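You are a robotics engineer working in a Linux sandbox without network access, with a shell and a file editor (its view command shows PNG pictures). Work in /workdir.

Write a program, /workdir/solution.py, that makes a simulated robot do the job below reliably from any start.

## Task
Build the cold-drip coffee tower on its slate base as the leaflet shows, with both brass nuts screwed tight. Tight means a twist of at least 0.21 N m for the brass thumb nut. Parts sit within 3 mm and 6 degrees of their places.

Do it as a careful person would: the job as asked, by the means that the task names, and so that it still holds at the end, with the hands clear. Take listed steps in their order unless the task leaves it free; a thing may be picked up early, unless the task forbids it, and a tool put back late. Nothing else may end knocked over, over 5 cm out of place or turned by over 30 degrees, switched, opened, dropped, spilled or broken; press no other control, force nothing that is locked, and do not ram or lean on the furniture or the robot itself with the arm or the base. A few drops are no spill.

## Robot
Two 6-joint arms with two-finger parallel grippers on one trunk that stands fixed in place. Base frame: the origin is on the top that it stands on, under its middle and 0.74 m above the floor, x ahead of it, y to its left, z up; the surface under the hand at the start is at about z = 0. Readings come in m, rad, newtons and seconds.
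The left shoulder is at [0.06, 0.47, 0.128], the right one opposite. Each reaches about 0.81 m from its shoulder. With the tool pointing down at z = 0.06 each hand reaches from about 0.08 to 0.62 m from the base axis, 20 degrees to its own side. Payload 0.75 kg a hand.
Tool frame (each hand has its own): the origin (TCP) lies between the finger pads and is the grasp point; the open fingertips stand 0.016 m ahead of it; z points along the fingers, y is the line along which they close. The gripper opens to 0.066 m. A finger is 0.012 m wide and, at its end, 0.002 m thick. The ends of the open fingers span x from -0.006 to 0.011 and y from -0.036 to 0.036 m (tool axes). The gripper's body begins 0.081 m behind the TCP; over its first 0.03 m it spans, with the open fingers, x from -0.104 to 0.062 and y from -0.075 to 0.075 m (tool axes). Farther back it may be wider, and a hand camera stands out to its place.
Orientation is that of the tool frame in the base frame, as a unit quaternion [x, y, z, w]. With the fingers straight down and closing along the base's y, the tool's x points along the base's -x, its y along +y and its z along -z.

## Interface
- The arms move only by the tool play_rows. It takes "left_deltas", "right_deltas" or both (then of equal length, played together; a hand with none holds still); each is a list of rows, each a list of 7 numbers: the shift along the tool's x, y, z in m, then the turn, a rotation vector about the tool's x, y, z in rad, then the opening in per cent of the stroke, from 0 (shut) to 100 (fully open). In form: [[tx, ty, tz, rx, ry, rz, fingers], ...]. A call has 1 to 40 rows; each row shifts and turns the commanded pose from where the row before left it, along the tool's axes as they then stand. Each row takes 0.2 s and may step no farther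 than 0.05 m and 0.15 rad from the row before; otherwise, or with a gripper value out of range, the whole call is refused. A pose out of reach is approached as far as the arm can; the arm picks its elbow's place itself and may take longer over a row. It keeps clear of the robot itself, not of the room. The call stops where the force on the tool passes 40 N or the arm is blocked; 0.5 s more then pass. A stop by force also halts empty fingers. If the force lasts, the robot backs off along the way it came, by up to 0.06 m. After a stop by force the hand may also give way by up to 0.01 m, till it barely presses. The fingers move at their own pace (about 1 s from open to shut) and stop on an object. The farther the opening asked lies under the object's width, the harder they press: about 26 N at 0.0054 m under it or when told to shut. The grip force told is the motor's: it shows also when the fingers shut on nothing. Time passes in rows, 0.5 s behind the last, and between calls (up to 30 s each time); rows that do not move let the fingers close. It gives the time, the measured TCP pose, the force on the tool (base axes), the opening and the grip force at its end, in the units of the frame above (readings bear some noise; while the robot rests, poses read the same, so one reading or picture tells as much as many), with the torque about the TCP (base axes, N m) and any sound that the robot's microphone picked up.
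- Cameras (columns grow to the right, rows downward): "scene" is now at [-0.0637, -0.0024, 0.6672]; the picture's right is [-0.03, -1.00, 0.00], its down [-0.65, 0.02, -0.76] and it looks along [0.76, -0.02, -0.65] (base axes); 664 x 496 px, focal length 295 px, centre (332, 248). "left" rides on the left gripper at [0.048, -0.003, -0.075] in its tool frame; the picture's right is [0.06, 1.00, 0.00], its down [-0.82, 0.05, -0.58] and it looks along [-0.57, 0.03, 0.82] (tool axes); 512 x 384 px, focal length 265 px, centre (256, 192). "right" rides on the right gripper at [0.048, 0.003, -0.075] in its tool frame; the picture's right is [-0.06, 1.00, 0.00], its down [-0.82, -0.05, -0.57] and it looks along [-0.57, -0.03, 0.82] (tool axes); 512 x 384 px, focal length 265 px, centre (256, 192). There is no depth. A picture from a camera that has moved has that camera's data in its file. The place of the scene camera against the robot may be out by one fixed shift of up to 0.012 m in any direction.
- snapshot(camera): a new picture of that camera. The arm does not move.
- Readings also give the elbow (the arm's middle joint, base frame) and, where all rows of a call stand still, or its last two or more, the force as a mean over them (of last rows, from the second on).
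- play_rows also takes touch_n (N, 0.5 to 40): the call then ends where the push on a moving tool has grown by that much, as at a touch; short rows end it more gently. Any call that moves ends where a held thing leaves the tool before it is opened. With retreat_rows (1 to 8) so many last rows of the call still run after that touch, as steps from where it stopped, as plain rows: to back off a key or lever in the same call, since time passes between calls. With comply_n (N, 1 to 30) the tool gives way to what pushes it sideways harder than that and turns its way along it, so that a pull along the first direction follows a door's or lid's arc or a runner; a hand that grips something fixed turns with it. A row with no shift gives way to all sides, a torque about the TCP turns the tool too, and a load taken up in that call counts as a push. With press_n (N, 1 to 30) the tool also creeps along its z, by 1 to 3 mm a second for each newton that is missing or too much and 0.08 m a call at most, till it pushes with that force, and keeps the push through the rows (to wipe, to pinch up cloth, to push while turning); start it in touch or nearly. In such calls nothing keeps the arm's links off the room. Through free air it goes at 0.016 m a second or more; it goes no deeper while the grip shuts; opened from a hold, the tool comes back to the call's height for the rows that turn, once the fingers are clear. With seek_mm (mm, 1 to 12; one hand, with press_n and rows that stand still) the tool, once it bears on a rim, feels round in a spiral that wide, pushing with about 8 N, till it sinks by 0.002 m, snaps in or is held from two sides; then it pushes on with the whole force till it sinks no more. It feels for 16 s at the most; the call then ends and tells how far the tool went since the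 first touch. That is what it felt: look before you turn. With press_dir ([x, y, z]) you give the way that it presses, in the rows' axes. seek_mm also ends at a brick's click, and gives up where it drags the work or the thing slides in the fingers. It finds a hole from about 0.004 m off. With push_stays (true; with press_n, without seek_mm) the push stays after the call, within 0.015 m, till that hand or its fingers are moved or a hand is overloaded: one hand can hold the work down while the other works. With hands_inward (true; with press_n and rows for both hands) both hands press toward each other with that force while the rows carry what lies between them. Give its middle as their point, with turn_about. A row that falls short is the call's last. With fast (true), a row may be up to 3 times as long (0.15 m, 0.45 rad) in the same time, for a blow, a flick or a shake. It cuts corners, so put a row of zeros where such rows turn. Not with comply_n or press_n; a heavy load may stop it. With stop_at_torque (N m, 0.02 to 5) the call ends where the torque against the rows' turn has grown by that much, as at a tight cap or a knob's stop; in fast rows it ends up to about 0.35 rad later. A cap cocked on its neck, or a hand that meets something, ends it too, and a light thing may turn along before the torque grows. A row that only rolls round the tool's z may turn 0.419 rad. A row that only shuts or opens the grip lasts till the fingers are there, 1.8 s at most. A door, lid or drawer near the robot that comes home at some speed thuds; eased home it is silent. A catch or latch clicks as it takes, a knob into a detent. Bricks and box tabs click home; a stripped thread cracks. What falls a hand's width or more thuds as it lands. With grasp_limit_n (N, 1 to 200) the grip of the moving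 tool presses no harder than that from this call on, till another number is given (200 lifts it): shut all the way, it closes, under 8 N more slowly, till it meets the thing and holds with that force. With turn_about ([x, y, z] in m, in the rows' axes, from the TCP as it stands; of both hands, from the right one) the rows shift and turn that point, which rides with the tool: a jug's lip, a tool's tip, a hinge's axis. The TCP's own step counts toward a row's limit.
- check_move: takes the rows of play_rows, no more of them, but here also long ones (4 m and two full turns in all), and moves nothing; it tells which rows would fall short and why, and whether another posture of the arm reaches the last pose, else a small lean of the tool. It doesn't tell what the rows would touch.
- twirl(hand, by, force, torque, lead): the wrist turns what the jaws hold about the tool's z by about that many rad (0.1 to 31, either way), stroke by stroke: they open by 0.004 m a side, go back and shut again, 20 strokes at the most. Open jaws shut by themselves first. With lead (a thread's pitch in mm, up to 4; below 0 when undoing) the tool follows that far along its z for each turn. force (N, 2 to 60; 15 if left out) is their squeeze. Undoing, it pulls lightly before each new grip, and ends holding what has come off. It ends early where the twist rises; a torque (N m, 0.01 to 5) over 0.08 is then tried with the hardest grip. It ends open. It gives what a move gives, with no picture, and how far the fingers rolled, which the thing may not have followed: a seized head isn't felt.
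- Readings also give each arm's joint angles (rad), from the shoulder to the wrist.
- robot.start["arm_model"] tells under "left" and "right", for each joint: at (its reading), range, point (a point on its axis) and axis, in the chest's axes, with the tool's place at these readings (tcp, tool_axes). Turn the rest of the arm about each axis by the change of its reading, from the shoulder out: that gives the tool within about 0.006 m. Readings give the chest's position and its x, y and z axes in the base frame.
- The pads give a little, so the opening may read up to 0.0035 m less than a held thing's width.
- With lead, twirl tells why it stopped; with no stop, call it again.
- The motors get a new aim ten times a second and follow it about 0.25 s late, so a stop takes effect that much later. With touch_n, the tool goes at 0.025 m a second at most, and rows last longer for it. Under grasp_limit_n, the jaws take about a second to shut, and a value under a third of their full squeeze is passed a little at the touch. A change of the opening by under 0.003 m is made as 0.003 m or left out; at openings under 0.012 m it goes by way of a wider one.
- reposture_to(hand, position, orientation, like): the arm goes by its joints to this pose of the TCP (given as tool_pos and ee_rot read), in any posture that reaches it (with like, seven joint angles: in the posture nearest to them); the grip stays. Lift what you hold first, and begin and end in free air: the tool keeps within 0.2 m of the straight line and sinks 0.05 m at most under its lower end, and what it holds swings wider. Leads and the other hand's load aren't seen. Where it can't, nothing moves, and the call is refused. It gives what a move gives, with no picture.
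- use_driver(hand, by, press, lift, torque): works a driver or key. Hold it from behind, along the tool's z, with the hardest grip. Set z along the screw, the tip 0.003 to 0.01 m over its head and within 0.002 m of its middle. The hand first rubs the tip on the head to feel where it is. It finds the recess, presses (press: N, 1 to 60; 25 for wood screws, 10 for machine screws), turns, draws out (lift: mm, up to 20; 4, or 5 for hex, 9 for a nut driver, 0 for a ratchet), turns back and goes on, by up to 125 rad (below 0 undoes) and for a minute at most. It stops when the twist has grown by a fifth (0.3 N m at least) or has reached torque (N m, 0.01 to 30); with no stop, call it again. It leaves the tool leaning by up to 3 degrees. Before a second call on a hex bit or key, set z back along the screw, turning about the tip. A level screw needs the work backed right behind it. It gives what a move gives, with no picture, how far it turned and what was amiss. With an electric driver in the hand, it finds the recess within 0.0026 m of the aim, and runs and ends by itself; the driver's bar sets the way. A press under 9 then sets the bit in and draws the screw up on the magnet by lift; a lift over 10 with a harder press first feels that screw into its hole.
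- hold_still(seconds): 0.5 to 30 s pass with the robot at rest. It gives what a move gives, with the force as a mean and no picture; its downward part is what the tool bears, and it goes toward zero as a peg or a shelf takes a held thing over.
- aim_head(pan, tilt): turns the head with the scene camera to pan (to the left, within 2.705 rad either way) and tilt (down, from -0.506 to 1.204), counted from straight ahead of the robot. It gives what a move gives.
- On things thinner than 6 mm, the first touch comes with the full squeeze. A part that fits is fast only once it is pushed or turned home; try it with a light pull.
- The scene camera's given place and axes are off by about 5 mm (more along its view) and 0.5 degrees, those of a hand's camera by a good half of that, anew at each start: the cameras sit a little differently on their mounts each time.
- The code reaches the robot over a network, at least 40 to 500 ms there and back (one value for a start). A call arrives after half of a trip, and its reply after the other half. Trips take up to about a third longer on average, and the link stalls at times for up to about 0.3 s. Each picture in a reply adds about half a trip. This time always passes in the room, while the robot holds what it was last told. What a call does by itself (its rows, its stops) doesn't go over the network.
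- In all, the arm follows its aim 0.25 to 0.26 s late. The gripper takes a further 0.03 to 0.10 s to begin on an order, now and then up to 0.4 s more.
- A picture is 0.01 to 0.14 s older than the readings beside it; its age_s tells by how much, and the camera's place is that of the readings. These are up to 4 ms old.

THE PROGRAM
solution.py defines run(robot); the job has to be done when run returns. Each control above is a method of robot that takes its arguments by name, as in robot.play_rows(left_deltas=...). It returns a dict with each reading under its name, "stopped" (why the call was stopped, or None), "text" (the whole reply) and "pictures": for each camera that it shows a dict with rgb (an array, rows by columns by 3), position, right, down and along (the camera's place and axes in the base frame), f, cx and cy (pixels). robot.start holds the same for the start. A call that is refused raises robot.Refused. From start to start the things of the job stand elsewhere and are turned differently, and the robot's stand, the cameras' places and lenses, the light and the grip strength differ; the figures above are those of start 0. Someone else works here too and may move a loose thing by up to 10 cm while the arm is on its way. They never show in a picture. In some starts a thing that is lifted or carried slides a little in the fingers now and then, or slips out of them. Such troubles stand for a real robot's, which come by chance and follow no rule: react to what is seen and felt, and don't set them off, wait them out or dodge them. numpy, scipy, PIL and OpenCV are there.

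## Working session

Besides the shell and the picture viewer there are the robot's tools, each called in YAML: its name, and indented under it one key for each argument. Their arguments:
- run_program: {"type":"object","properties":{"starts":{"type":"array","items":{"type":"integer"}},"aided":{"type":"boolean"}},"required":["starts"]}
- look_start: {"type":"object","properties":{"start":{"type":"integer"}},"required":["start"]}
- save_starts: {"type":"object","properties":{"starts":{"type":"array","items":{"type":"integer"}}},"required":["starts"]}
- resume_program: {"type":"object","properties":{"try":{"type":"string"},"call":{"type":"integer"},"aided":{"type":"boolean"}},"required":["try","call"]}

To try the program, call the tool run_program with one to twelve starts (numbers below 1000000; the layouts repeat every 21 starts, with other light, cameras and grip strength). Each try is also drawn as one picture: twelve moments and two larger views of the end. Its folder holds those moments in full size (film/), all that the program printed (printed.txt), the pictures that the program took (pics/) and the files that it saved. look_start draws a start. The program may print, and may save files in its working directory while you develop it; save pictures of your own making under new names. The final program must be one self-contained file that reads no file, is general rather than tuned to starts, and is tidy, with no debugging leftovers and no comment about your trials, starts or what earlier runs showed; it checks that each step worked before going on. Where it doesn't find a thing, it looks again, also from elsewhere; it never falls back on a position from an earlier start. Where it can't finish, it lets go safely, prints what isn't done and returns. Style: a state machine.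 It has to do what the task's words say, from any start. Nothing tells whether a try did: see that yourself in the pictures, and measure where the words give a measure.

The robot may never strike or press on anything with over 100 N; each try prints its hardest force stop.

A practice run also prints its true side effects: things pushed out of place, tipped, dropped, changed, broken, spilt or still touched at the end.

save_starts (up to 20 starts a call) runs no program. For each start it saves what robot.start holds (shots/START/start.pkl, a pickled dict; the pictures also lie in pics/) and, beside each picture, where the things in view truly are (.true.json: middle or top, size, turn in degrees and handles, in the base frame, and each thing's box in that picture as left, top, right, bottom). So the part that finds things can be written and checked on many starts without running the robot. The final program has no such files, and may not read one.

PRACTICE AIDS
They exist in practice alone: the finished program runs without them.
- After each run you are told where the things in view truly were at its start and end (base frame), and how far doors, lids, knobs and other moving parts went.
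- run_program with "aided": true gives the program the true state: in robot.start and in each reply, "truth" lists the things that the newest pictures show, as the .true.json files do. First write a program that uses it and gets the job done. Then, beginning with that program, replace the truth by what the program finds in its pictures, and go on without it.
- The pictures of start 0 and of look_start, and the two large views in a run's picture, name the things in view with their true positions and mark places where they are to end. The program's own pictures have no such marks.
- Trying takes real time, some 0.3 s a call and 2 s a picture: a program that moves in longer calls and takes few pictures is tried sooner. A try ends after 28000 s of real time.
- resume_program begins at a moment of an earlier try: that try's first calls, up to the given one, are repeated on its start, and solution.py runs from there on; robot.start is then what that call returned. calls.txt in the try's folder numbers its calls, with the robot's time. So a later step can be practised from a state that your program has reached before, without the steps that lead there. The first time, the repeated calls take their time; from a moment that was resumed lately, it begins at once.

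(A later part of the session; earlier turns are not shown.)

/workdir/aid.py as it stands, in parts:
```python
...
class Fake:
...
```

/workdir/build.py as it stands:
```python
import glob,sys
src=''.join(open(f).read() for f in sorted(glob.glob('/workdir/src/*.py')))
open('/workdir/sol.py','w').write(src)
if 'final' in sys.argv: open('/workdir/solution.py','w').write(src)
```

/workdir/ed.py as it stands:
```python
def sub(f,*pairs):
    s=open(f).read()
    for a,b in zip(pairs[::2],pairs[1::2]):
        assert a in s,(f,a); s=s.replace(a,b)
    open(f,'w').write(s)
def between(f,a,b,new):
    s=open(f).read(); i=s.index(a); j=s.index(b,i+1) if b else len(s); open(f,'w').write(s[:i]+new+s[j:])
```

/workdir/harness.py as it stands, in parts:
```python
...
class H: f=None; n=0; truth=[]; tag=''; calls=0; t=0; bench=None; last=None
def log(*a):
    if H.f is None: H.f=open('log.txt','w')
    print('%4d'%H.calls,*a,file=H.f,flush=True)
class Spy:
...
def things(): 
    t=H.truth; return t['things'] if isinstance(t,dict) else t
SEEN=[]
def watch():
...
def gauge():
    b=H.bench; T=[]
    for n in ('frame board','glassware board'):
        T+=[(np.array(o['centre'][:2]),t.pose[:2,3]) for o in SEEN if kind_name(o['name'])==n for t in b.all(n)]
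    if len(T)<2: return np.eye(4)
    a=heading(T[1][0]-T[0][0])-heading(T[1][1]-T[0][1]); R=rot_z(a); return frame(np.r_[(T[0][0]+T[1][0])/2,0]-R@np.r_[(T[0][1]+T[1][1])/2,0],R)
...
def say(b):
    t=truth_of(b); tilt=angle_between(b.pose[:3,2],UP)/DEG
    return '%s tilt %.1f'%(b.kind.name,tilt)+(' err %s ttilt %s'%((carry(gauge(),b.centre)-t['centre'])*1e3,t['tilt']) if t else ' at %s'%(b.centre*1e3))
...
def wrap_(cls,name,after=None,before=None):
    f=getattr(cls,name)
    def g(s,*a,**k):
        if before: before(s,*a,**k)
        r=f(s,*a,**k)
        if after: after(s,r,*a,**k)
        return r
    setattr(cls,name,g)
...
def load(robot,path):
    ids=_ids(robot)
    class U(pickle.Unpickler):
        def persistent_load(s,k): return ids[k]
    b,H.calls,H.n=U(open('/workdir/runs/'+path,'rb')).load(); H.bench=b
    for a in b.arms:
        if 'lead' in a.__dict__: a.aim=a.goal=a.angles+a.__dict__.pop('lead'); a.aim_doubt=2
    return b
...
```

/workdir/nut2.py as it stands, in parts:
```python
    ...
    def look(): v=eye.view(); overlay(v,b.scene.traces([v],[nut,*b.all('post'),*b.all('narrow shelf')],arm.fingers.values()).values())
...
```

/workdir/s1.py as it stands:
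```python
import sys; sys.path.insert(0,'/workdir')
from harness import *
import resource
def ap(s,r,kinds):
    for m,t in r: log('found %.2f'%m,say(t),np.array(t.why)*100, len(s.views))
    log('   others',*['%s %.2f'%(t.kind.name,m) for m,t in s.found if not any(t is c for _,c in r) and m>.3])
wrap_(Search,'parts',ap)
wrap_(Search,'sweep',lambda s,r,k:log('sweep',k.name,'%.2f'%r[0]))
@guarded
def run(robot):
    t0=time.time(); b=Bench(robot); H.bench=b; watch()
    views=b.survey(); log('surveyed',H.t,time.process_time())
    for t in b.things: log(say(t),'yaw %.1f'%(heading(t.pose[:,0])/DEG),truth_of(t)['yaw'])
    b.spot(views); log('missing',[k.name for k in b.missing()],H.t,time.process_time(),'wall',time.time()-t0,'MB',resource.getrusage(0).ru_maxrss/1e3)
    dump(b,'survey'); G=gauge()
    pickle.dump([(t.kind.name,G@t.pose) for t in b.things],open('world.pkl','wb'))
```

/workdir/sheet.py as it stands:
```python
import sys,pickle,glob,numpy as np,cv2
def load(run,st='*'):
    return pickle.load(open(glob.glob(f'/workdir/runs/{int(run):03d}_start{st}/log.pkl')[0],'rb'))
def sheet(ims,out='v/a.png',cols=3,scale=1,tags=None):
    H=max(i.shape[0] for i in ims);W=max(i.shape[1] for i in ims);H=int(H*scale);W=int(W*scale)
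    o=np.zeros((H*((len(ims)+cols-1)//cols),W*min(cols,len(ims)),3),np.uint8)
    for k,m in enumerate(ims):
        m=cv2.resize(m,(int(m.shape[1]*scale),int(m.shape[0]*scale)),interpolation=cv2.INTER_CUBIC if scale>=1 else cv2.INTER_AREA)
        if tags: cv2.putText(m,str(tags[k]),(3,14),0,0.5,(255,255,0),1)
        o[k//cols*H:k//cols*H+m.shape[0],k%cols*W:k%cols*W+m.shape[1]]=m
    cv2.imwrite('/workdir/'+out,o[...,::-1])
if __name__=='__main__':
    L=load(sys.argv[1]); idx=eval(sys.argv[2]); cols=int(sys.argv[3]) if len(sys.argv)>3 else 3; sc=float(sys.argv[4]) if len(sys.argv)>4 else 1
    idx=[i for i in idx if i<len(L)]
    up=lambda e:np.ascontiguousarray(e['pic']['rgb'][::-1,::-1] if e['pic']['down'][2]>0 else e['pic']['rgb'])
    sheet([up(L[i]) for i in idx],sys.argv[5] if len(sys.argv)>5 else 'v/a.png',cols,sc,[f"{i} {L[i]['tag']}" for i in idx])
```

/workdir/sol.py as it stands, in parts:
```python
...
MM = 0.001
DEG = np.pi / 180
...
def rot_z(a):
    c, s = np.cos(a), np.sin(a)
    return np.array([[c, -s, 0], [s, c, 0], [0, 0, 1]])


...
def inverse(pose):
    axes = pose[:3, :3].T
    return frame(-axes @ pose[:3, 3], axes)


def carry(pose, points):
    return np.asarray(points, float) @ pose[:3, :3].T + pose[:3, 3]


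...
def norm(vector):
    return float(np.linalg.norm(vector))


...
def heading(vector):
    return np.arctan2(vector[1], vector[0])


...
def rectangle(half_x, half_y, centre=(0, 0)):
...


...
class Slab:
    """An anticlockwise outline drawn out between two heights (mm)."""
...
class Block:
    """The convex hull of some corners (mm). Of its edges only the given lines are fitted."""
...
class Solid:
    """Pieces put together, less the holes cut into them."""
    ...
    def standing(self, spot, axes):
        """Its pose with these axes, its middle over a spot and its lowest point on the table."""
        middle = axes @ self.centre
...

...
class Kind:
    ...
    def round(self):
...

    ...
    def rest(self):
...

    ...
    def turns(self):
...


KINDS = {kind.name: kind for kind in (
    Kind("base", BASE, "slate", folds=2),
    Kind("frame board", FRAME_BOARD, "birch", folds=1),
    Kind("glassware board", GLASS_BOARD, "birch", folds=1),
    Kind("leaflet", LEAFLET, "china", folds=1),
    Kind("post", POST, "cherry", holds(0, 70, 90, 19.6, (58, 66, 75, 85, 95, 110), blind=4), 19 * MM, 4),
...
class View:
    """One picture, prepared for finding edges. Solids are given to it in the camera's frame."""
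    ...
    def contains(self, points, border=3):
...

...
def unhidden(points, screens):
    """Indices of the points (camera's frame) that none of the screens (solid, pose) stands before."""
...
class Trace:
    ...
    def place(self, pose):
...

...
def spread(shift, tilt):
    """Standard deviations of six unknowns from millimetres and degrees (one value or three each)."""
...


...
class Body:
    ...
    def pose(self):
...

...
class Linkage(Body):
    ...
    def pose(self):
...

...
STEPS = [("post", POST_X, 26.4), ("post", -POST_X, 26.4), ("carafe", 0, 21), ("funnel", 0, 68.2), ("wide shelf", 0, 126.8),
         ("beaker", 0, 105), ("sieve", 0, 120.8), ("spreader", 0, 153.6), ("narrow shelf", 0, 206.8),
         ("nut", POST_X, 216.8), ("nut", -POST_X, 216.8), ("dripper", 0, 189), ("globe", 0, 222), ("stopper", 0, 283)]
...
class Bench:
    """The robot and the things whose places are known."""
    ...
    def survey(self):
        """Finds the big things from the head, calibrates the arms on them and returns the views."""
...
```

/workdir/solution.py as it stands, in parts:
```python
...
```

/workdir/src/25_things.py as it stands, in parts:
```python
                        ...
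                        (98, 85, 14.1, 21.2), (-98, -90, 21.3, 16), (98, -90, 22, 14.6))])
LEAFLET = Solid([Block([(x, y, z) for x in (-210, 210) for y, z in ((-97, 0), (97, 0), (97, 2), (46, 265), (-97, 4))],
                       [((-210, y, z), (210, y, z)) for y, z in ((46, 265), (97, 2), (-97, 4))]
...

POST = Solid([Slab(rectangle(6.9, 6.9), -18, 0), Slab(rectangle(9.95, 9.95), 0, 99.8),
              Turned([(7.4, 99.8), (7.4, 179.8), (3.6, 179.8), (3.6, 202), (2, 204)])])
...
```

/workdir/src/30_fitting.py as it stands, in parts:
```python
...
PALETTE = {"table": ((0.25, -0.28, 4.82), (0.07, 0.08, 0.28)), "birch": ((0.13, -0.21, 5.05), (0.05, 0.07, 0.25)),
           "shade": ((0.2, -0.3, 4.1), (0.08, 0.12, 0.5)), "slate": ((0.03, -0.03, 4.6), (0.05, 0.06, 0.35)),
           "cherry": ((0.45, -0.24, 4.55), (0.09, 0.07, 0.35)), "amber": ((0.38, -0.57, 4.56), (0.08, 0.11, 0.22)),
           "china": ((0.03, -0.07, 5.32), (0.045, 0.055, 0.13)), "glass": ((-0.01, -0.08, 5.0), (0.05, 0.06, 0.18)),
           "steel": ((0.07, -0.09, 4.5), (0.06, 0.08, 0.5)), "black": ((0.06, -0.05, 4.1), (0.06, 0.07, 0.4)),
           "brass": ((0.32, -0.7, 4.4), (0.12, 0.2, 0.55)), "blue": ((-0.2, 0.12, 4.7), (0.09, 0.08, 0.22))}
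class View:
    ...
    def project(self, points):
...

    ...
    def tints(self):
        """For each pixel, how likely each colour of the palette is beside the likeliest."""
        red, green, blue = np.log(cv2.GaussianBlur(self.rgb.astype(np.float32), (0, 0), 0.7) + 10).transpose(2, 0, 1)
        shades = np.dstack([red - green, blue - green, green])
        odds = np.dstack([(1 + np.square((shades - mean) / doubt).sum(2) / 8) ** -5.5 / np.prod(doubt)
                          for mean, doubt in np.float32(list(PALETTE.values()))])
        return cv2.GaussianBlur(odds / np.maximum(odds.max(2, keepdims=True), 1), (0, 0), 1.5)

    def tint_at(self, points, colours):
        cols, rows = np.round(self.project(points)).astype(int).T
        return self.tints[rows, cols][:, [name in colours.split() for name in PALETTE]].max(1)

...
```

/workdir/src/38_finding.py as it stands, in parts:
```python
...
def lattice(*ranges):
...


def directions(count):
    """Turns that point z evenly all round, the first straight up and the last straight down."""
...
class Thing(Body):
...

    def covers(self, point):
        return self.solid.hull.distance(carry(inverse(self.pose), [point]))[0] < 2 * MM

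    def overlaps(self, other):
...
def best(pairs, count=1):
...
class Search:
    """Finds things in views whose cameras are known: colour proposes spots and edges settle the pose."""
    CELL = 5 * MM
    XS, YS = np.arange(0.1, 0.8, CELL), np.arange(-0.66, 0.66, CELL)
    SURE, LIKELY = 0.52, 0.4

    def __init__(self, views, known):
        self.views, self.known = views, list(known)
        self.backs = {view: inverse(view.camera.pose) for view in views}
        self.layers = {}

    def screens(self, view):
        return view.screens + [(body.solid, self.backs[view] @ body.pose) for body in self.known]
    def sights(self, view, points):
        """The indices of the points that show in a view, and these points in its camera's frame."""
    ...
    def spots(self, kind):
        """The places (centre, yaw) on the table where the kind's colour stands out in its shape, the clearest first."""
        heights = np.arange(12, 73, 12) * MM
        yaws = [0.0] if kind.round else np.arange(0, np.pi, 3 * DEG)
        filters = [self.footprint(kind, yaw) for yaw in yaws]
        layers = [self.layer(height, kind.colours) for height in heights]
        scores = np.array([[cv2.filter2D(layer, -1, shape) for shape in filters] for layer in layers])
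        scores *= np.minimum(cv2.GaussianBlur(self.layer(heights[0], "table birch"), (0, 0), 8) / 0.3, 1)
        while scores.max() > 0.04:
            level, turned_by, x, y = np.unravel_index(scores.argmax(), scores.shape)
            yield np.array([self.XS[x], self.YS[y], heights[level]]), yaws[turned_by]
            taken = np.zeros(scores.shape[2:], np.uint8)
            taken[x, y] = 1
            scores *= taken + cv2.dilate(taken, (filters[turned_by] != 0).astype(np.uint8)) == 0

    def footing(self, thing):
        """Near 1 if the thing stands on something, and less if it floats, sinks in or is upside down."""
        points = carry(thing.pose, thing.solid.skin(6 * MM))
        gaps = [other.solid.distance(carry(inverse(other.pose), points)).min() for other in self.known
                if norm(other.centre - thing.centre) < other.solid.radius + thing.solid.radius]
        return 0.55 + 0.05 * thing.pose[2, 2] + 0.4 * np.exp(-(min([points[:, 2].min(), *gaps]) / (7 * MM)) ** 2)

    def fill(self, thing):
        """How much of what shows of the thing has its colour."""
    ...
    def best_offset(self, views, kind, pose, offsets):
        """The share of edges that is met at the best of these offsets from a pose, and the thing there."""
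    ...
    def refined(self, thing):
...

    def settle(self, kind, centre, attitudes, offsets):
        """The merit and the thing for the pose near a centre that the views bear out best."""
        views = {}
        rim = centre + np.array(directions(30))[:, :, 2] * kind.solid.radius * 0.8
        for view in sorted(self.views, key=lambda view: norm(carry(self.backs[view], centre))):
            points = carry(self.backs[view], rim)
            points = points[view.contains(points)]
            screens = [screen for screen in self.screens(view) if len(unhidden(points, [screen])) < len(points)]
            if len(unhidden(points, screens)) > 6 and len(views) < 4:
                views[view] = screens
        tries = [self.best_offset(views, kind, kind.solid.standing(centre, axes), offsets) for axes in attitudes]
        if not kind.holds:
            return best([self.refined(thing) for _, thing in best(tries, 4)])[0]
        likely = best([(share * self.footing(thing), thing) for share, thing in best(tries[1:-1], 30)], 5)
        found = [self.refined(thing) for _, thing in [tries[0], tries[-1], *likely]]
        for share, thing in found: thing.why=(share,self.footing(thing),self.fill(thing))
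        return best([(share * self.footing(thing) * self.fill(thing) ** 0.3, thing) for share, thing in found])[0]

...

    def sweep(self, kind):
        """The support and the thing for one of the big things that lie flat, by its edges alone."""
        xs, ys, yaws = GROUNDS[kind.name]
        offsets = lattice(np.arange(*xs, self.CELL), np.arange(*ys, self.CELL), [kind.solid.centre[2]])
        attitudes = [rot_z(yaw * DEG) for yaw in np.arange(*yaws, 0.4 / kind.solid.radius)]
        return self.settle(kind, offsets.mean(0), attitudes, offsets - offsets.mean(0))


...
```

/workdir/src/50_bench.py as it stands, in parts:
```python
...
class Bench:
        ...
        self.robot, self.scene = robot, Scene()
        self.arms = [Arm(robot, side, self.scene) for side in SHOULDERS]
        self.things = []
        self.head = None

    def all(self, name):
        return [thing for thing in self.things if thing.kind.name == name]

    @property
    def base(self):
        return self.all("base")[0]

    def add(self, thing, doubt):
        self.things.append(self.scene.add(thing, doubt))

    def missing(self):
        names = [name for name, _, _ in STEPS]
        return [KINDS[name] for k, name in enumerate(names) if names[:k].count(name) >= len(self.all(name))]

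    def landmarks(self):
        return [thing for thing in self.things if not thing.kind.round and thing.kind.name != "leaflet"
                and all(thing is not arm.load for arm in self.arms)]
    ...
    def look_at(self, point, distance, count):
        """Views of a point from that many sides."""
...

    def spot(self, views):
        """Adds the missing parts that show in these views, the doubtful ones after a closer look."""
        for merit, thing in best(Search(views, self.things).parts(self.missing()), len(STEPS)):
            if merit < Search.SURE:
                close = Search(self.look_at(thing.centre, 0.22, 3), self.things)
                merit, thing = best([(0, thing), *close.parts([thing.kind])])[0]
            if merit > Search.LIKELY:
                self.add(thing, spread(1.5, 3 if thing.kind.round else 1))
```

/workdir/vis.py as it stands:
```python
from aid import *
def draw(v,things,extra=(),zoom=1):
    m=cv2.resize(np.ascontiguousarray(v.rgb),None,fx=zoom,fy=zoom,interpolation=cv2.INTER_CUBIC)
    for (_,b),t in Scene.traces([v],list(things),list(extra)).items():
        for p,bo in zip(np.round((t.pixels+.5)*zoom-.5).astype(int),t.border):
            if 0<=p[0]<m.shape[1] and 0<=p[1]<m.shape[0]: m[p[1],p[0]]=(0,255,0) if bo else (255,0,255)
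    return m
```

```bash
cd /workdir && python3 tab.py > /tmp/tab.txt; grep -A20 "leaflet" /tmp/tab.txt; grep -v "^   " /tmp/tab.txt | tr '\n' ';'; ls runs/025_start12 runs/025_start12/pics | head -50 | tr '\n' ' '; cat ov.py; python3 ov.py 025 12 "[3,4,5,6,7,8]" 3 1
```

```text
coffee tower leaflet
   0 [0.197, -0.036, 0.133] 86.0 0 [0.42, 0.193, 0.265] [0.0, 0.265] {}
   1 [0.217, -0.026, 0.133] 92.0 0 [0.42, 0.193, 0.265] [0.0, 0.265] {}
   2 [0.157, -0.136, 0.133] 75.0 0 [0.42, 0.193, 0.265] [0.0, 0.265] {}
   3 [0.242, -0.061, 0.133] 99.0 0 [0.42, 0.193, 0.265] [0.0, 0.265] {}
   4 [0.2, 0.006, 0.133] 90.0 0 [0.42, 0.193, 0.265] [0.0, 0.265] {}
   5 [0.174, 0.056, 0.133] 89.0 0 [0.42, 0.193, 0.265] [0.0, 0.265] {}
   6 [0.198, -0.054, 0.133] 103.0 0 [0.42, 0.193, 0.265] [0.0, 0.265] {}
   7 [0.223, 0.055, 0.133] 86.0 0 [0.42, 0.193, 0.265] [0.0, 0.265] {}
   8 [0.171, 0.006, 0.133] 93.0 0 [0.42, 0.193, 0.265] [0.0, 0.265] {}
   9 [0.196, -0.018, 0.133] 95.0 0 [0.42, 0.193, 0.265] [0.0, 0.265] {}
   10 [0.217, -0.039, 0.133] 94.0 0 [0.42, 0.193, 0.265] [0.0, 0.265] {}
   11 [0.195, 0.043, 0.133] 96.0 0 [0.42, 0.193, 0.265] [0.0, 0.265] {}
   12 [0.196, 0.07, 0.133] 88.0 0 [0.42, 0.193, 0.265] [0.0, 0.265] {}
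   13 [0.239, -0.002, 0.133] 97.0 0 [0.42, 0.193, 0.265] [0.0, 0.265] {}
   14 [0.193, 0.029, 0.133] 90.0 0 [0.42, 0.193, 0.265] [0.0, 0.265] {}
   16 [0.238, -0.051, 0.133] 87.0 0 [0.42, 0.193, 0.265] [0.0, 0.265] {}
   17 [0.203, -0.096, 0.133] 84.0 0 [0.42, 0.193, 0.265] [0.0, 0.265] {}
   18 [0.197, -0.091, 0.133] 93.0 0 [0.42, 0.193, 0.265] [0.0, 0.265] {}
   19 [0.184, -0.022, 0.133] 92.0 0 [0.42, 0.193, 0.265] [0.0, 0.265] {}
tower glassware board
slate tower base;cherry post;wide tower shelf;narrow tower shelf;amber glass carafe;china funnel;glass brewing beaker;steel coffee sieve;drip spreader;brass dripper;blue water globe;cherry globe stopper;brass thumb nut;coffee tower leaflet;tower glassware board;tower frame board;0 [0.3723, 0.1866, 0.219] [0.2809, -0.0631, 0.26] head pan, tilt: [-0.026, 0.709] [-0.0637 -0.0024  0.6672] 295.3 264.7 264.7 [0.06, 0.47, -0.048];1 [0.3735, 0.185, 0.2193] [0.3248, -0.137, 0.2673] head pan, tilt: [-0.066, 0.993] [-0.0817 -0.0053  0.6422] 273.2 264.7 264.7 [0.06, 0.47, -0.048];2 [0.3374, 0.1013, 0.2479] [0.3099, -0.1677, 0.2436] head pan, tilt: [-0.182, 0.988] [-0.0823 -0.0143  0.6427] 256.2 264.7 264.7 [0.06, 0.47, -0.048];3 [0.3587, 0.2131, 0.2197] [0.3487, -0.0531, 0.2181] head pan, tilt: [0.11, 0.946] [-0.0785  0.009   0.6461] 275.0 264.7 264.7 [0.06, 0.47, -0.048];4 [0.3034, 0.7395, 0.2139] [0.324, -0.1386, 0.2195] head pan, tilt: [0.023, 0.866] [-0.0726  0.002   0.6528] 260.0 264.7 264.7 [0.06, 0.47, -0.048];5 [0.295, 0.1947, 0.2781] [0.3447, -0.0732, 0.2183] head pan, tilt: [0.129, 0.775] [-0.0679  0.0119  0.6609] 345.2 264.7 264.7 [0.06, 0.47, -0.048];6 [0.365, 0.2021, 0.2184] [0.3341, -0.1108, 0.2175] head pan, tilt: [0.106, 0.717] [-0.0645  0.0102  0.6665] 269.2 264.7 264.7 [0.06, 0.47, -0.048];7 [0.371, 0.1899, 0.2195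] [0.3307, -0.1213, 0.2528] head pan, tilt: [0.084, 0.841] [-0.0714  0.0074  0.6549] 278.9 264.7 264.7 [0.06, 0.47, -0.048];8 [0.2989, 0.1883, 0.2897] [0.3291, -0.1246, 0.2188] head pan, tilt: [-0.014, 0.74] [-0.0652 -0.0012  0.6643] 291.7 264.7 264.7 [0.06, 0.47, -0.048];9 [0.3093, 0.1707, 0.2684] [0.3443, -0.0758, 0.2181] head pan, tilt: [-0.086, 0.723] [-0.0647 -0.0082  0.666 ] 266.1 264.7 264.7 [0.06, 0.47, -0.048];10 [0.3172, 0.155, 0.2677] [0.3396, -0.0952, 0.2413] head pan, tilt: [0.094, 0.883] [-0.0741  0.0081  0.6514] 317.9 264.7 264.7 [0.06, 0.47, -0.048];11 [0.4176, 0.3603, 0.2197] [0.2873, -0.0307, 0.2462] head pan, tilt: [0.124, 0.824] [-0.0706  0.0112  0.6565] 247.5 264.7 264.7 [0.06, 0.47, -0.048];12 [0.298, 0.1893, 0.2692] [0.3413, -0.0882, 0.2186] head pan, tilt: [0.243, 1.056] [-0.0884  0.0177  0.6374] 250.8 264.7 264.7 [0.06, 0.47, -0.048];13 [0.2784, 0.7616, 0.2658] [0.3459, -0.0702, 0.2181] head pan, tilt: [-0.024, 0.775] [-0.0671 -0.0024  0.661 ] 310.5 264.7 264.7 [0.06, 0.47, -0.048];14 [0.2729, 0.7628, 0.2689] [0.3444, -0.0743, 0.2173] head pan, tilt: [0.113, 0.941] [-0.0781  0.0094  0.6464] 274.9 264.7 264.7 [0.06, 0.47, -0.048];15 [0.3503, 0.2271, 0.2397] [0.3804, -0.6406, 0.208] head pan, tilt: [0.202, 0.843] [-0.073   0.018   0.6548] 327.7 264.7 264.7 [0.06, 0.47, -0.048];16 [0.3666, 0.198, 0.2194] [0.2747, -0.0887, 0.2752] head pan, tilt: [-0.021, 0.894] [-0.0744 -0.0018  0.6504] 272.4 264.7 264.7 [0.06, 0.47, -0.048];17 [0.361, 0.2087, 0.2194] [0.3329, -0.1164, 0.2486] head pan, tilt: [0.115, 0.874] [-0.0738  0.0099  0.652 ] 315.4 264.7 264.7 [0.06, 0.47, -0.048];18 [0.3131, 0.7301, 0.2125] [0.3218, -0.1448, 0.2537] head pan, tilt: [0.0, 0.887] [-7.390e-02  1.000e-04  6.511e-01] 260.3 264.7 264.7 [0.06, 0.47, -0.048];19 [0.3588, 0.2128, 0.2191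] [0.3405, -0.0894, 0.2185] head pan, tilt: [-0.094, 0.859] [-0.0725 -0.0083  0.6533] 256.8 264.7 264.7 [0.06, 0.47, -0.048];runs/025_start12: calls.txt film film.png log.txt o o_003.jpg o_004.jpg o_005.jpg o_006.jpg o_007.jpg o_008.jpg o_009.jpg o_010.jpg o_011.jpg o_012.jpg o_013.jpg o_014.jpg o_015.jpg o_016.jpg o_017.jpg o_018.jpg o_019.jpg o_020.jpg o_021.jpg o_022.jpg o_023.jpg o_024.jpg o_025.jpg o_026.jpg o_027.jpg pics printed.txt rec.pkl solution.py state_survey.pkl world.pkl  runs/025_start12/pics: 000_left.json 000_left.png 000_right.json 000_right.png 000_scene.json 000_scene.png 002_scene.json 002_scene.png 008_scene.json 008_scene.png 011_left.json import sys,glob,cv2
from sheet import sheet
d=glob.glob('runs/%03d_start%s'%(int(sys.argv[1]),sys.argv[2]))[0]
ims=[cv2.imread(d+'/o_%03d.jpg'%i) for i in eval(sys.argv[3])]
sheet([m[...,::-1] for m in ims if m is not None],cols=int(sys.argv[4]) if len(sys.argv)>4 else 3,scale=float(sys.argv[5]) if len(sys.argv)>5 else 1)
```

```bash
cd /workdir && cat sheet.py | head -20; python3 - <<'E'
from vis import *
from harness import load,Fake
import pickle
st,rec=pickle.load(open('runs/025_start12/rec.pkl','rb'))
b=load(Fake(st),'025_start12/state_survey.pkl')
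p=[r['pictures']['scene'] for n,k,r in rec if 'scene' in r['pictures']][1]; p={**p,'rgb':cv2.imdecode(p['rgb'],1)}
v=View(p,b.head); m=draw(v,b.things,zoom=2)
cv2.imwrite('/tmp/a.png',m[300:900,250:1150,::-1])
E
```

```text
import sys,pickle,glob,numpy as np,cv2
def load(run,st='*'):
    return pickle.load(open(glob.glob(f'/workdir/runs/{int(run):03d}_start{st}/log.pkl')[0],'rb'))
def sheet(ims,out='v/a.png',cols=3,scale=1,tags=None):
    H=max(i.shape[0] for i in ims);W=max(i.shape[1] for i in ims);H=int(H*scale);W=int(W*scale)
    o=np.zeros((H*((len(ims)+cols-1)//cols),W*min(cols,len(ims)),3),np.uint8)
    for k,m in enumerate(ims):
        m=cv2.resize(m,(int(m.shape[1]*scale),int(m.shape[0]*scale)),interpolation=cv2.INTER_CUBIC if scale>=1 else cv2.INTER_AREA)
        if tags: cv2.putText(m,str(tags[k]),(3,14),0,0.5,(255,255,0),1)
        o[k//cols*H:k//cols*H+m.shape[0],k%cols*W:k%cols*W+m.shape[1]]=m
    cv2.imwrite('/workdir/'+out,o[...,::-1])
if __name__=='__main__':
    L=load(sys.argv[1]); idx=eval(sys.argv[2]); cols=int(sys.argv[3]) if len(sys.argv)>3 else 3; sc=float(sys.argv[4]) if len(sys.argv)>4 else 1
    idx=[i for i in idx if i<len(L)]
    up=lambda e:np.ascontiguousarray(e['pic']['rgb'][::-1,::-1] if e['pic']['down'][2]>0 else e['pic']['rgb'])
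    sheet([up(L[i]) for i in idx],sys.argv[5] if len(sys.argv)>5 else 'v/a.png',cols,sc,[f"{i} {L[i]['tag']}" for i in idx])
```

View /tmp/a.png

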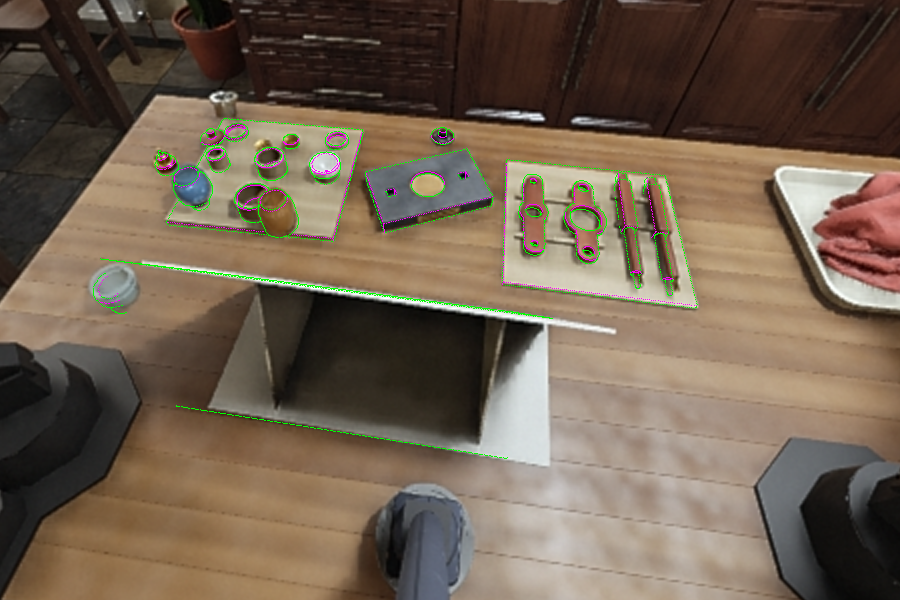

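```bash
cd /workdir && python3 - <<'E'
from ed import *
between('src/25_things.py','LEAFLET = Solid(','POST = Solid(','''LEAFLET = Solid([Block([(x, y, z) for x in (-210, 210) for y, z in ((-97, 4), (-93, 0), (50, 261), (46, 265))],
                       [((-210, y, z), (210, y, z)) for y, z in ((46, 265), (-97, 4))]
                       + [((x, 46, 265), (x, -97, 4)) for x in (-210, 210)]),
                 Slab(rectangle(210, 93, (0, 4)), 0, 2),
                 Block([(x, y, z) for x in (-140, 140) for y, z in ((-90, 2), (85, 2), (50, 250))])])

''')
between('src/38_finding.py','''        layers = [self.layer(height, kind.colours) for height in heights]''','    def footing(','''        scores, levels, turns = np.zeros((3, len(self.XS), len(self.YS)))
        for height in heights:
            layer = self.layer(height, kind.colours)
            for k, shape in enumerate(filters):
                score = cv2.filter2D(layer, -1, shape)
                better = score > scores
                scores[better], levels[better], turns[better] = score[better], height, k
        scores *= np.minimum(cv2.GaussianBlur(self.layer(heights[0], "table birch"), (0, 0), 8) / 0.3, 1)
        while scores.max() > 0.04:
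            x, y = np.unravel_index(scores.argmax(), scores.shape)
            yield np.array([self.XS[x], self.YS[y], levels[x, y]]), yaws[int(turns[x, y])]
            taken = np.zeros(scores.shape, np.uint8)
            taken[x, y] = 1
            scores *= taken + cv2.dilate(taken, (filters[int(turns[x, y])] != 0).astype(np.uint8)) == 0

''')
sub('src/30_fitting.py','''        return cv2.GaussianBlur(odds / np.maximum(odds.max(2, keepdims=True), 1), (0, 0), 1.5)''','''        return np.float16(cv2.GaussianBlur(odds / np.maximum(odds.max(2, keepdims=True), 1), (0, 0), 1.5))''',
'''for name in PALETTE]].max(1)''','''for name in PALETTE]].max(1).astype(float)''')
E
cat > rp.py <<'E'
# replay robot: feeds recorded replies to changed code
import os,sys; sys.path.insert(0,'/workdir'); os.makedirs('/tmp/rp',exist_ok=True)
from harness import *
from vis import draw
import glob
def record(run,s):
    st,rec=pickle.load(open('/workdir/runs/%03d_start%d/rec.pkl'%(run,s),'rb')); return st,rec
def decode(r): return {**r,'pictures':{c:{**p,'rgb':cv2.imdecode(p['rgb'],1)} for c,p in r['pictures'].items()}}
class Replay:
    class Refused(Exception): pass
    def __init__(s,run,start,at=0): s.start,s.rec=record(run,start); s.i=at
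    def snapshot(s,camera):
        while s.rec[s.i][0]!='snapshot' or s.rec[s.i][1]['camera']!=camera: s.i+=1
        s.i+=1; return decode(s.rec[s.i-1][2])
    def play_rows(s,**k):
        j=s.i
        while j<len(s.rec) and s.rec[j][0]!='snapshot': j+=1
        j-=1
        while s.rec[j][0]=='snapshot': j-=1
        return s.rec[j][2]
    aim_head=hold_still=play_rows
def surveyed(run,s):
    SEEN.clear(); H.calls=H.n=0; cwd=os.getcwd(); os.chdir('/tmp/rp')
    b=Bench(Spy(Replay(run,s))); H.bench=b; watch(); v=b.survey(); os.chdir(cwd); return b,v
E
python3 build.py; cat > /tmp/d.py <<'E'
from rp import *
from sheet import sheet
b,V=surveyed(25,12)
for t in b.things: print(say(t))
S=Search(V,b.things); k=KINDS['sieve']; c=carry(inverse(gauge()),(.656,.467,.024))
print([ (p*1e3).round() for p,_ in islice(S.spots(k),14)])
ims=[]
for v in V:
    seen,p=S.sights(v,c[None])
    if len(seen): 
        x,y=v.project(p)[0].astype(int); ims.append(np.pad(v.rgb,((50,50),(50,50),(0,0)))[y:y+100,x:x+100])
for h in (.012,.024,.036): ims.append(cv2.cvtColor((S.layer(h,k.colours)*255).astype(np.uint8)[::-1,::-1][:100,:100],cv2.COLOR_GRAY2RGB))
sheet(ims,cols=4,scale=2.5)
E
OMP_NUM_THREADS=1 PYTHONPATH=. python3 /tmp/d.py
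```

```text
Traceback (most recent call last):
  File "/tmp/d.py", line 1, in <module>
    from rp import *
  File "/workdir/rp.py", line 3, in <module>
    from harness import *
  File "/workdir/harness.py", line 3, in <module>
    import sol
  File "/workdir/sol.py", line 6, in <module>
    import cv2
ModuleNotFoundError: No module named 'cv2'
```

View /workdir/v/a.png

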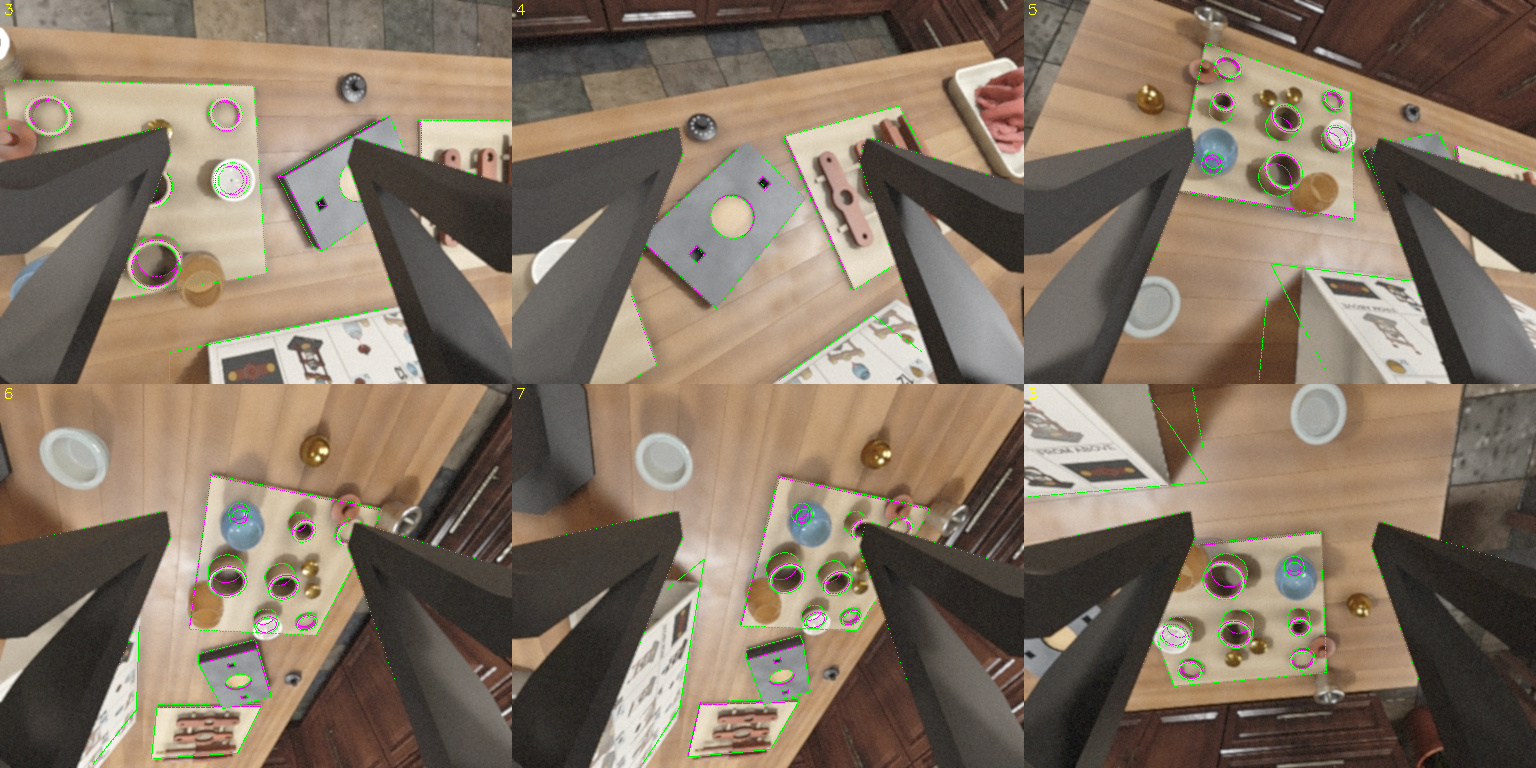

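```bash
cd /workdir && cp /tmp/d.py d.py && OMP_NUM_THREADS=1 python3 d.py
```

```text
leaflet tilt 0.0 err [-1.  -0.2 -0.5] ttilt 0
base tilt 0.0 err [ 0.2 -0.3 -0.7] ttilt 0
frame board tilt 0.0 err [ 0.   0.1 -0.2] ttilt 0
glassware board tilt 0.0 err [-0.  -0.1 -0.6] ttilt 0
[array([525., 240.,  36.]), array([645.,  40.,  12.]), array([ 375., -550.,   36.]), array([260., 280.,  24.]), array([290., 655.,  24.]), array([ 580., -555.,   48.]), array([280., -55.,  48.]), array([340., 655.,  24.]), array([680., 475.,  36.]), array([290.,  25.,  36.]), array([700., 615.,  36.]), array([565., 655.,  24.]), array([ 570., -225.,   12.]), array([505., 655.,  24.])]
```

View /workdir/v/a.png

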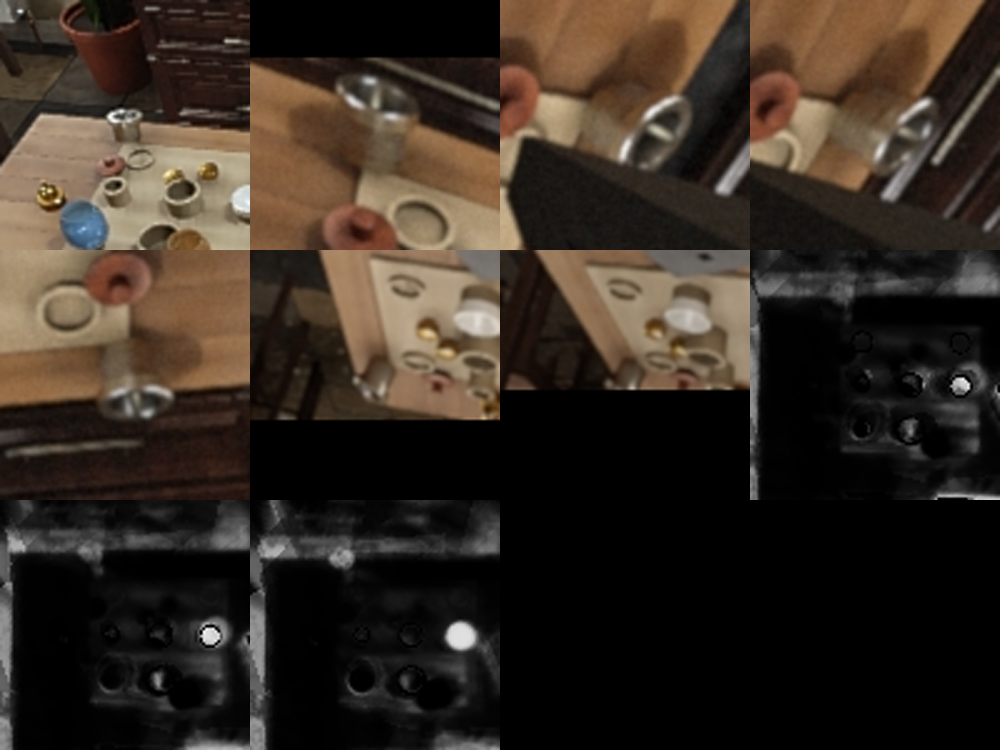

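```bash
cd /workdir && python3 - <<'E'
from ed import *
f='src/38_finding.py'
between(f,'    def settle(self','    def sweep(','''    def judged(self, thing):
        """The merit of a part, from its edges, footing and colour, and the part moved to where it fits best."""
        share, thing = self.refined(thing)
        return share * self.footing(thing) * self.fill(thing) ** 0.3, thing

    def tries(self, kind, poses, offsets):
        """The best offset for each pose, in the nearest few views."""
        views, centre = {}, carry(poses[0], kind.solid.centre) + offsets.mean(0)
        rim = centre + np.array(directions(30))[:, :, 2] * kind.solid.radius * 0.8
        for view in sorted(self.views, key=lambda view: norm(carry(self.backs[view], centre))):
            points = carry(self.backs[view], rim)
            points = points[view.contains(points)]
            screens = [screen for screen in self.screens(view) if len(unhidden(points, [screen])) < len(points)]
            if len(unhidden(points, screens)) > 6 and len(views) < 4:
                views[view] = screens
        return [self.best_offset(views, kind, pose, offsets) for pose in poses]

    def settle(self, kind, poses, offsets):
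        """The merit and the part for what the views bear out best. The first and last poses are always tried out."""
        tries = self.tries(kind, poses, offsets)
        likely = best([(share * self.footing(thing), thing) for share, thing in best(tries[1:-1], 30)], 5)
        return best([self.judged(thing) for _, thing in [tries[0], tries[-1], *likely]])[0]

    def examine(self, kind, centre, yaw, thorough):
        """The merit and the part near a centre. A thorough search also tries it on top of other things."""
        if kind.round:
            attitudes, along, across = directions(100), 18, 18
        else:
            attitudes, along, across = [rot_z(yaw + k * DEG + flip) @ kind.rest
                                        for k in range(-10, 11) for flip in (0, np.pi)], 60, 15
        poses, found = [kind.solid.standing(centre, axes) for axes in attitudes], []
        for lifts in (range(0, 9 if kind.round else 17, 4), range(12, 45, 4))[:1 + thorough]:
            offsets = lattice(range(-along, along + 1, 3), range(-across, across + 1, 3), lifts) @ rot_z(yaw).T
            found.append(self.settle(kind, poses, offsets * MM))
            if found[-1][0] > self.SURE:
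                break
        return best(found)[0]

    def parts(self, kinds, thorough):
        """The best pairs of merit and thing for these kinds, no two in one place."""
        found, sure, chosen = [], [], []
        for kind in sorted(set(kinds), key=lambda kind: -kind.solid.radius):
            spots = (spot for spot in self.spots(kind) if not any(thing.covers(spot[0]) for thing in sure))
            for centre, yaw in islice(spots, 12 if thorough else 5):
                found.append(self.examine(kind, centre, yaw, thorough))
                sure += [thing for merit, thing in found[-1:] if merit > self.SURE]
                if sum(thing.kind is kind for thing in sure) == kinds.count(kind):
                    break
        lacking = list(kinds)
        for merit, thing in sorted(found, key=lambda pair: -pair[0] * min(pair[1].solid.radius, 28 * MM) ** 0.4):
            if thing.kind in lacking and not any(thing.overlaps(other) for _, other in chosen):
                lacking.remove(thing.kind)
                chosen.append((merit, thing))
        return chosen

''')
sub(f,'''        attitudes = [rot_z(yaw * DEG) for yaw in np.arange(*yaws, 0.4 / kind.solid.radius)]
        return self.settle(kind, offsets.mean(0), attitudes, offsets - offsets.mean(0))''','''        poses = [kind.solid.standing(offsets.mean(0), rot_z(yaw * DEG)) for yaw in np.arange(*yaws, 0.4 / kind.solid.radius)]
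        return best([self.refined(thing) for _, thing in best(self.tries(kind, poses, offsets - offsets.mean(0)), 4)])[0]''',
'cv2.filter2D(layer, -1, shape)','cv2.filter2D(layer, -1, shape, borderType=cv2.BORDER_REPLICATE)',
'    SURE, LIKELY = 0.52, 0.4','    SURE, LIKELY, FAINT = 0.52, 0.4, 0.3',
'''    def covers(self, point):''','''    @property
    def yaw(self):
        """The heading of its long side as it lies at rest."""
        return heading(self.pose[:3, :3] @ self.kind.rest[0])

    def covers(self, point):''')
between('src/50_bench.py','    def spot(self',None,'''    def spot(self, views, thorough):
        """Adds the missing parts that show in these views, the doubtful ones after a closer look."""
        for merit, thing in best(Search(views, self.things).parts(self.missing(), thorough), len(STEPS)):
            if Search.FAINT < merit < Search.SURE:
                close = Search(self.look_at(thing.centre, 0.24, 2), self.things)
                merit, thing = close.examine(thing.kind, thing.centre, thing.yaw, thorough)
            if merit > Search.LIKELY:
                self.add(thing, spread(1.5, 3 if thing.kind.round else 1))

''')
sub('s1.py',''',np.array(t.why)*100, len(s.views))
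    log('   others',*['%s %.2f'%(t.kind.name,m) for m,t in s.found if not any(t is c for _,c in r) and m>.3])''',''', len(s.views))
wrap_(Search,'examine',lambda s,r,k,c,y,t:len(s.views)<4 and log('examined %.2f'%r[0],say(r[1])))''','b.spot(views);','b.spot(views,False); b.spot(views,True);')
E
python3 build.py; cp s1.py solution.py; cat > d.py <<'E'
from rp import *
import resource
b,V=surveyed(25,12)
for th in (False,True):
    for m,t in Search(V,b.things).parts(b.missing(),th):
        print('%.2f'%m,say(t))
        if m>.4: b.add(t,spread(1,1))
    print(time.process_time(),resource.getrusage(0).ru_maxrss/1e3)
E
OMP_NUM_THREADS=1 python3 d.py
```

```text
0.66 beaker tilt 0.3 err [-1.   0.4 -0.1] ttilt 0
0.63 funnel tilt 2.0 err [0.1 0.1 0.3] ttilt 0
0.62 narrow shelf tilt 0.4 err [ 0.4 -0.6 -0.6] ttilt 0
0.61 wide shelf tilt 1.0 err [ 0.7 -0.5 -1. ] ttilt 0
0.60 stopper tilt 3.5 err [-0.9  1.7  0.5] ttilt 2
0.55 post tilt 89.9 err [-0.6 -0.4 -1.1] ttilt 90
0.55 globe tilt 3.9 err [-0.3 -0.1  1.1] ttilt 0
0.53 post tilt 89.8 err [ 0.6 -0.8 -1.5] ttilt 90
0.53 carafe tilt 1.0 err [-0.6 -0.6 -0.5] ttilt 0
0.49 dripper tilt 177.7 err [-1.5  0.9  1.4] ttilt 180
0.48 spreader tilt 3.2 err [-0.2 -0.6 -1.3] ttilt 0
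0.46 nut tilt 2.3 err [-1.   0.8 -0.5] ttilt 0
0.44 nut tilt 8.2 err [-0.9 -0.2 -0.4] ttilt 0
0.29 sieve tilt 0.3 err [ -283.5 -1036.6    -6.6] ttilt 17
90.606090037 344.608
0.43 sieve tilt 8.3 err [-140.2 -233.9   -2.7] ttilt 17
164.388579404 344.736
```

```bash
cd /workdir && python3 - <<'E'
from ed import *
f='src/38_finding.py'
sub(f,'''        found, sure, chosen = [], [], []
''','''        found, sure, chosen = [], [], []
        known = [thing for thing in self.known if thing.kind.round]
''','for thing in sure))\n','for thing in sure + known))\n')
E
python3 build.py; cat > d.py <<'E'
from rp import *
from sheet import sheet
b,V=surveyed(25,12)
S=Search(V,b.things); k=KINDS['sieve']; c=carry(inverse(gauge()),(.656,.467,.024)); print(c)
t0=time.time(); m,t=S.examine(k,np.array([.68,.475,.036]),0,False); print(m,say(t),S.refined(t)[0],S.footing(t),S.fill(t),time.time()-t0)
ims=[]
for v in V:
    seen,p=S.sights(v,c[None])
    if len(seen): 
        x,y=v.project(p)[0].astype(int)*3; ims.append(np.pad(draw(v,[t],b.things,3),((120,120),(120,120),(0,0)))[y:y+240,x:x+240])
sheet(ims,cols=4,scale=1)
import cProfile; cProfile.run("S.examine(k,np.array([.5,.3,.036]),0,False)",'/tmp/p'); import pstats; pstats.Stats('/tmp/p').sort_stats('cumtime').print_stats(14)
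E
OMP_NUM_THREADS=1 python3 d.py | cut -c1-140
```

```text
[0.7 0.5 0. ]
0.3689027996851205 sieve tilt 15.3 err [-0.8  1.8  0.2] ttilt 17 0.5427368297844447 0.9979890617503249 0.2749784677536761 3.6039416790008545
Mon Jan  4 01:08:27 2027    /tmp/p

         2455782 function calls (2455341 primitive calls) in 4.840 seconds

   Ordered by: cumulative time
   List reduced from 225 to 14 due to restriction <14>

   ncalls  tottime  percall  cumtime  percall filename:lineno(function)
        1    0.000    0.000    4.840    4.840 {built-in method builtins.exec}
        1    0.000    0.000    4.840    4.840 <string>:1(<module>)
        1    0.000    0.000    4.840    4.840 /workdir/sol.py:1014(examine)
        1    0.000    0.000    4.838    4.838 /workdir/sol.py:1008(settle)
     3854    0.516    0.000    3.657    0.001 /workdir/sol.py:333(hides)
      631    0.020    0.000    3.448    0.005 /workdir/sol.py:606(__init__)
        1    0.001    0.001    3.076    3.076 /workdir/sol.py:996(tries)
    27706    0.066    0.000    3.061    0.000 /workdir/sol.py:298(distance)
      833    0.023    0.000    3.035    0.004 /workdir/sol.py:594(unhidden)
      100    0.010    0.000    3.001    0.030 /workdir/sol.py:975(best_offset)
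    97875    0.369    0.000    2.398    0.000 /workdir/sol.py:239(distance)
   110718    1.597    0.000    2.320    0.000 /workdir/sol.py:185(distance)
        7    0.000    0.000    1.748    0.250 /workdir/sol.py:991(judged)
        7    0.000    0.000    1.323    0.189 /workdir/sol.py:984(refined)
```

View /workdir/v/a.png

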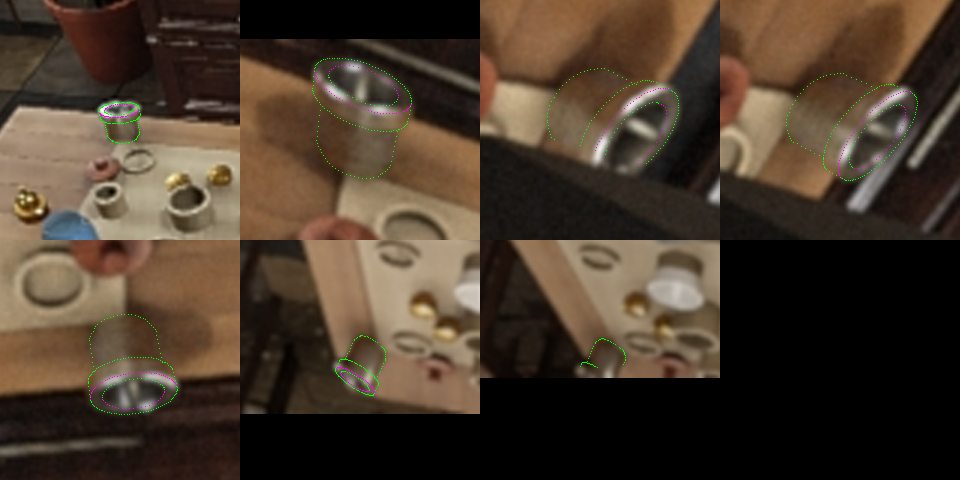

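```bash
cd /workdir && cp s1.py solution.py; (for i in $(seq 120); do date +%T; ps -eo rss,pcpu,cmd | grep -i python | grep -v grep | cut -c1-90; cat /sys/fs/cgroup/memory.current 2>/dev/null; sleep 15; done > /tmp/mon.txt 2>&1 &) ; cat /sys/fs/cgroup/memory.max; free -m; nproc
```

```text
               total        used        free      shared  buff/cache   available
Mem:            3984         322        3508          13         376        3662
Swap:              0           0           0
2cat: /sys/fs/cgroup/memory.max: No such file or directory
```

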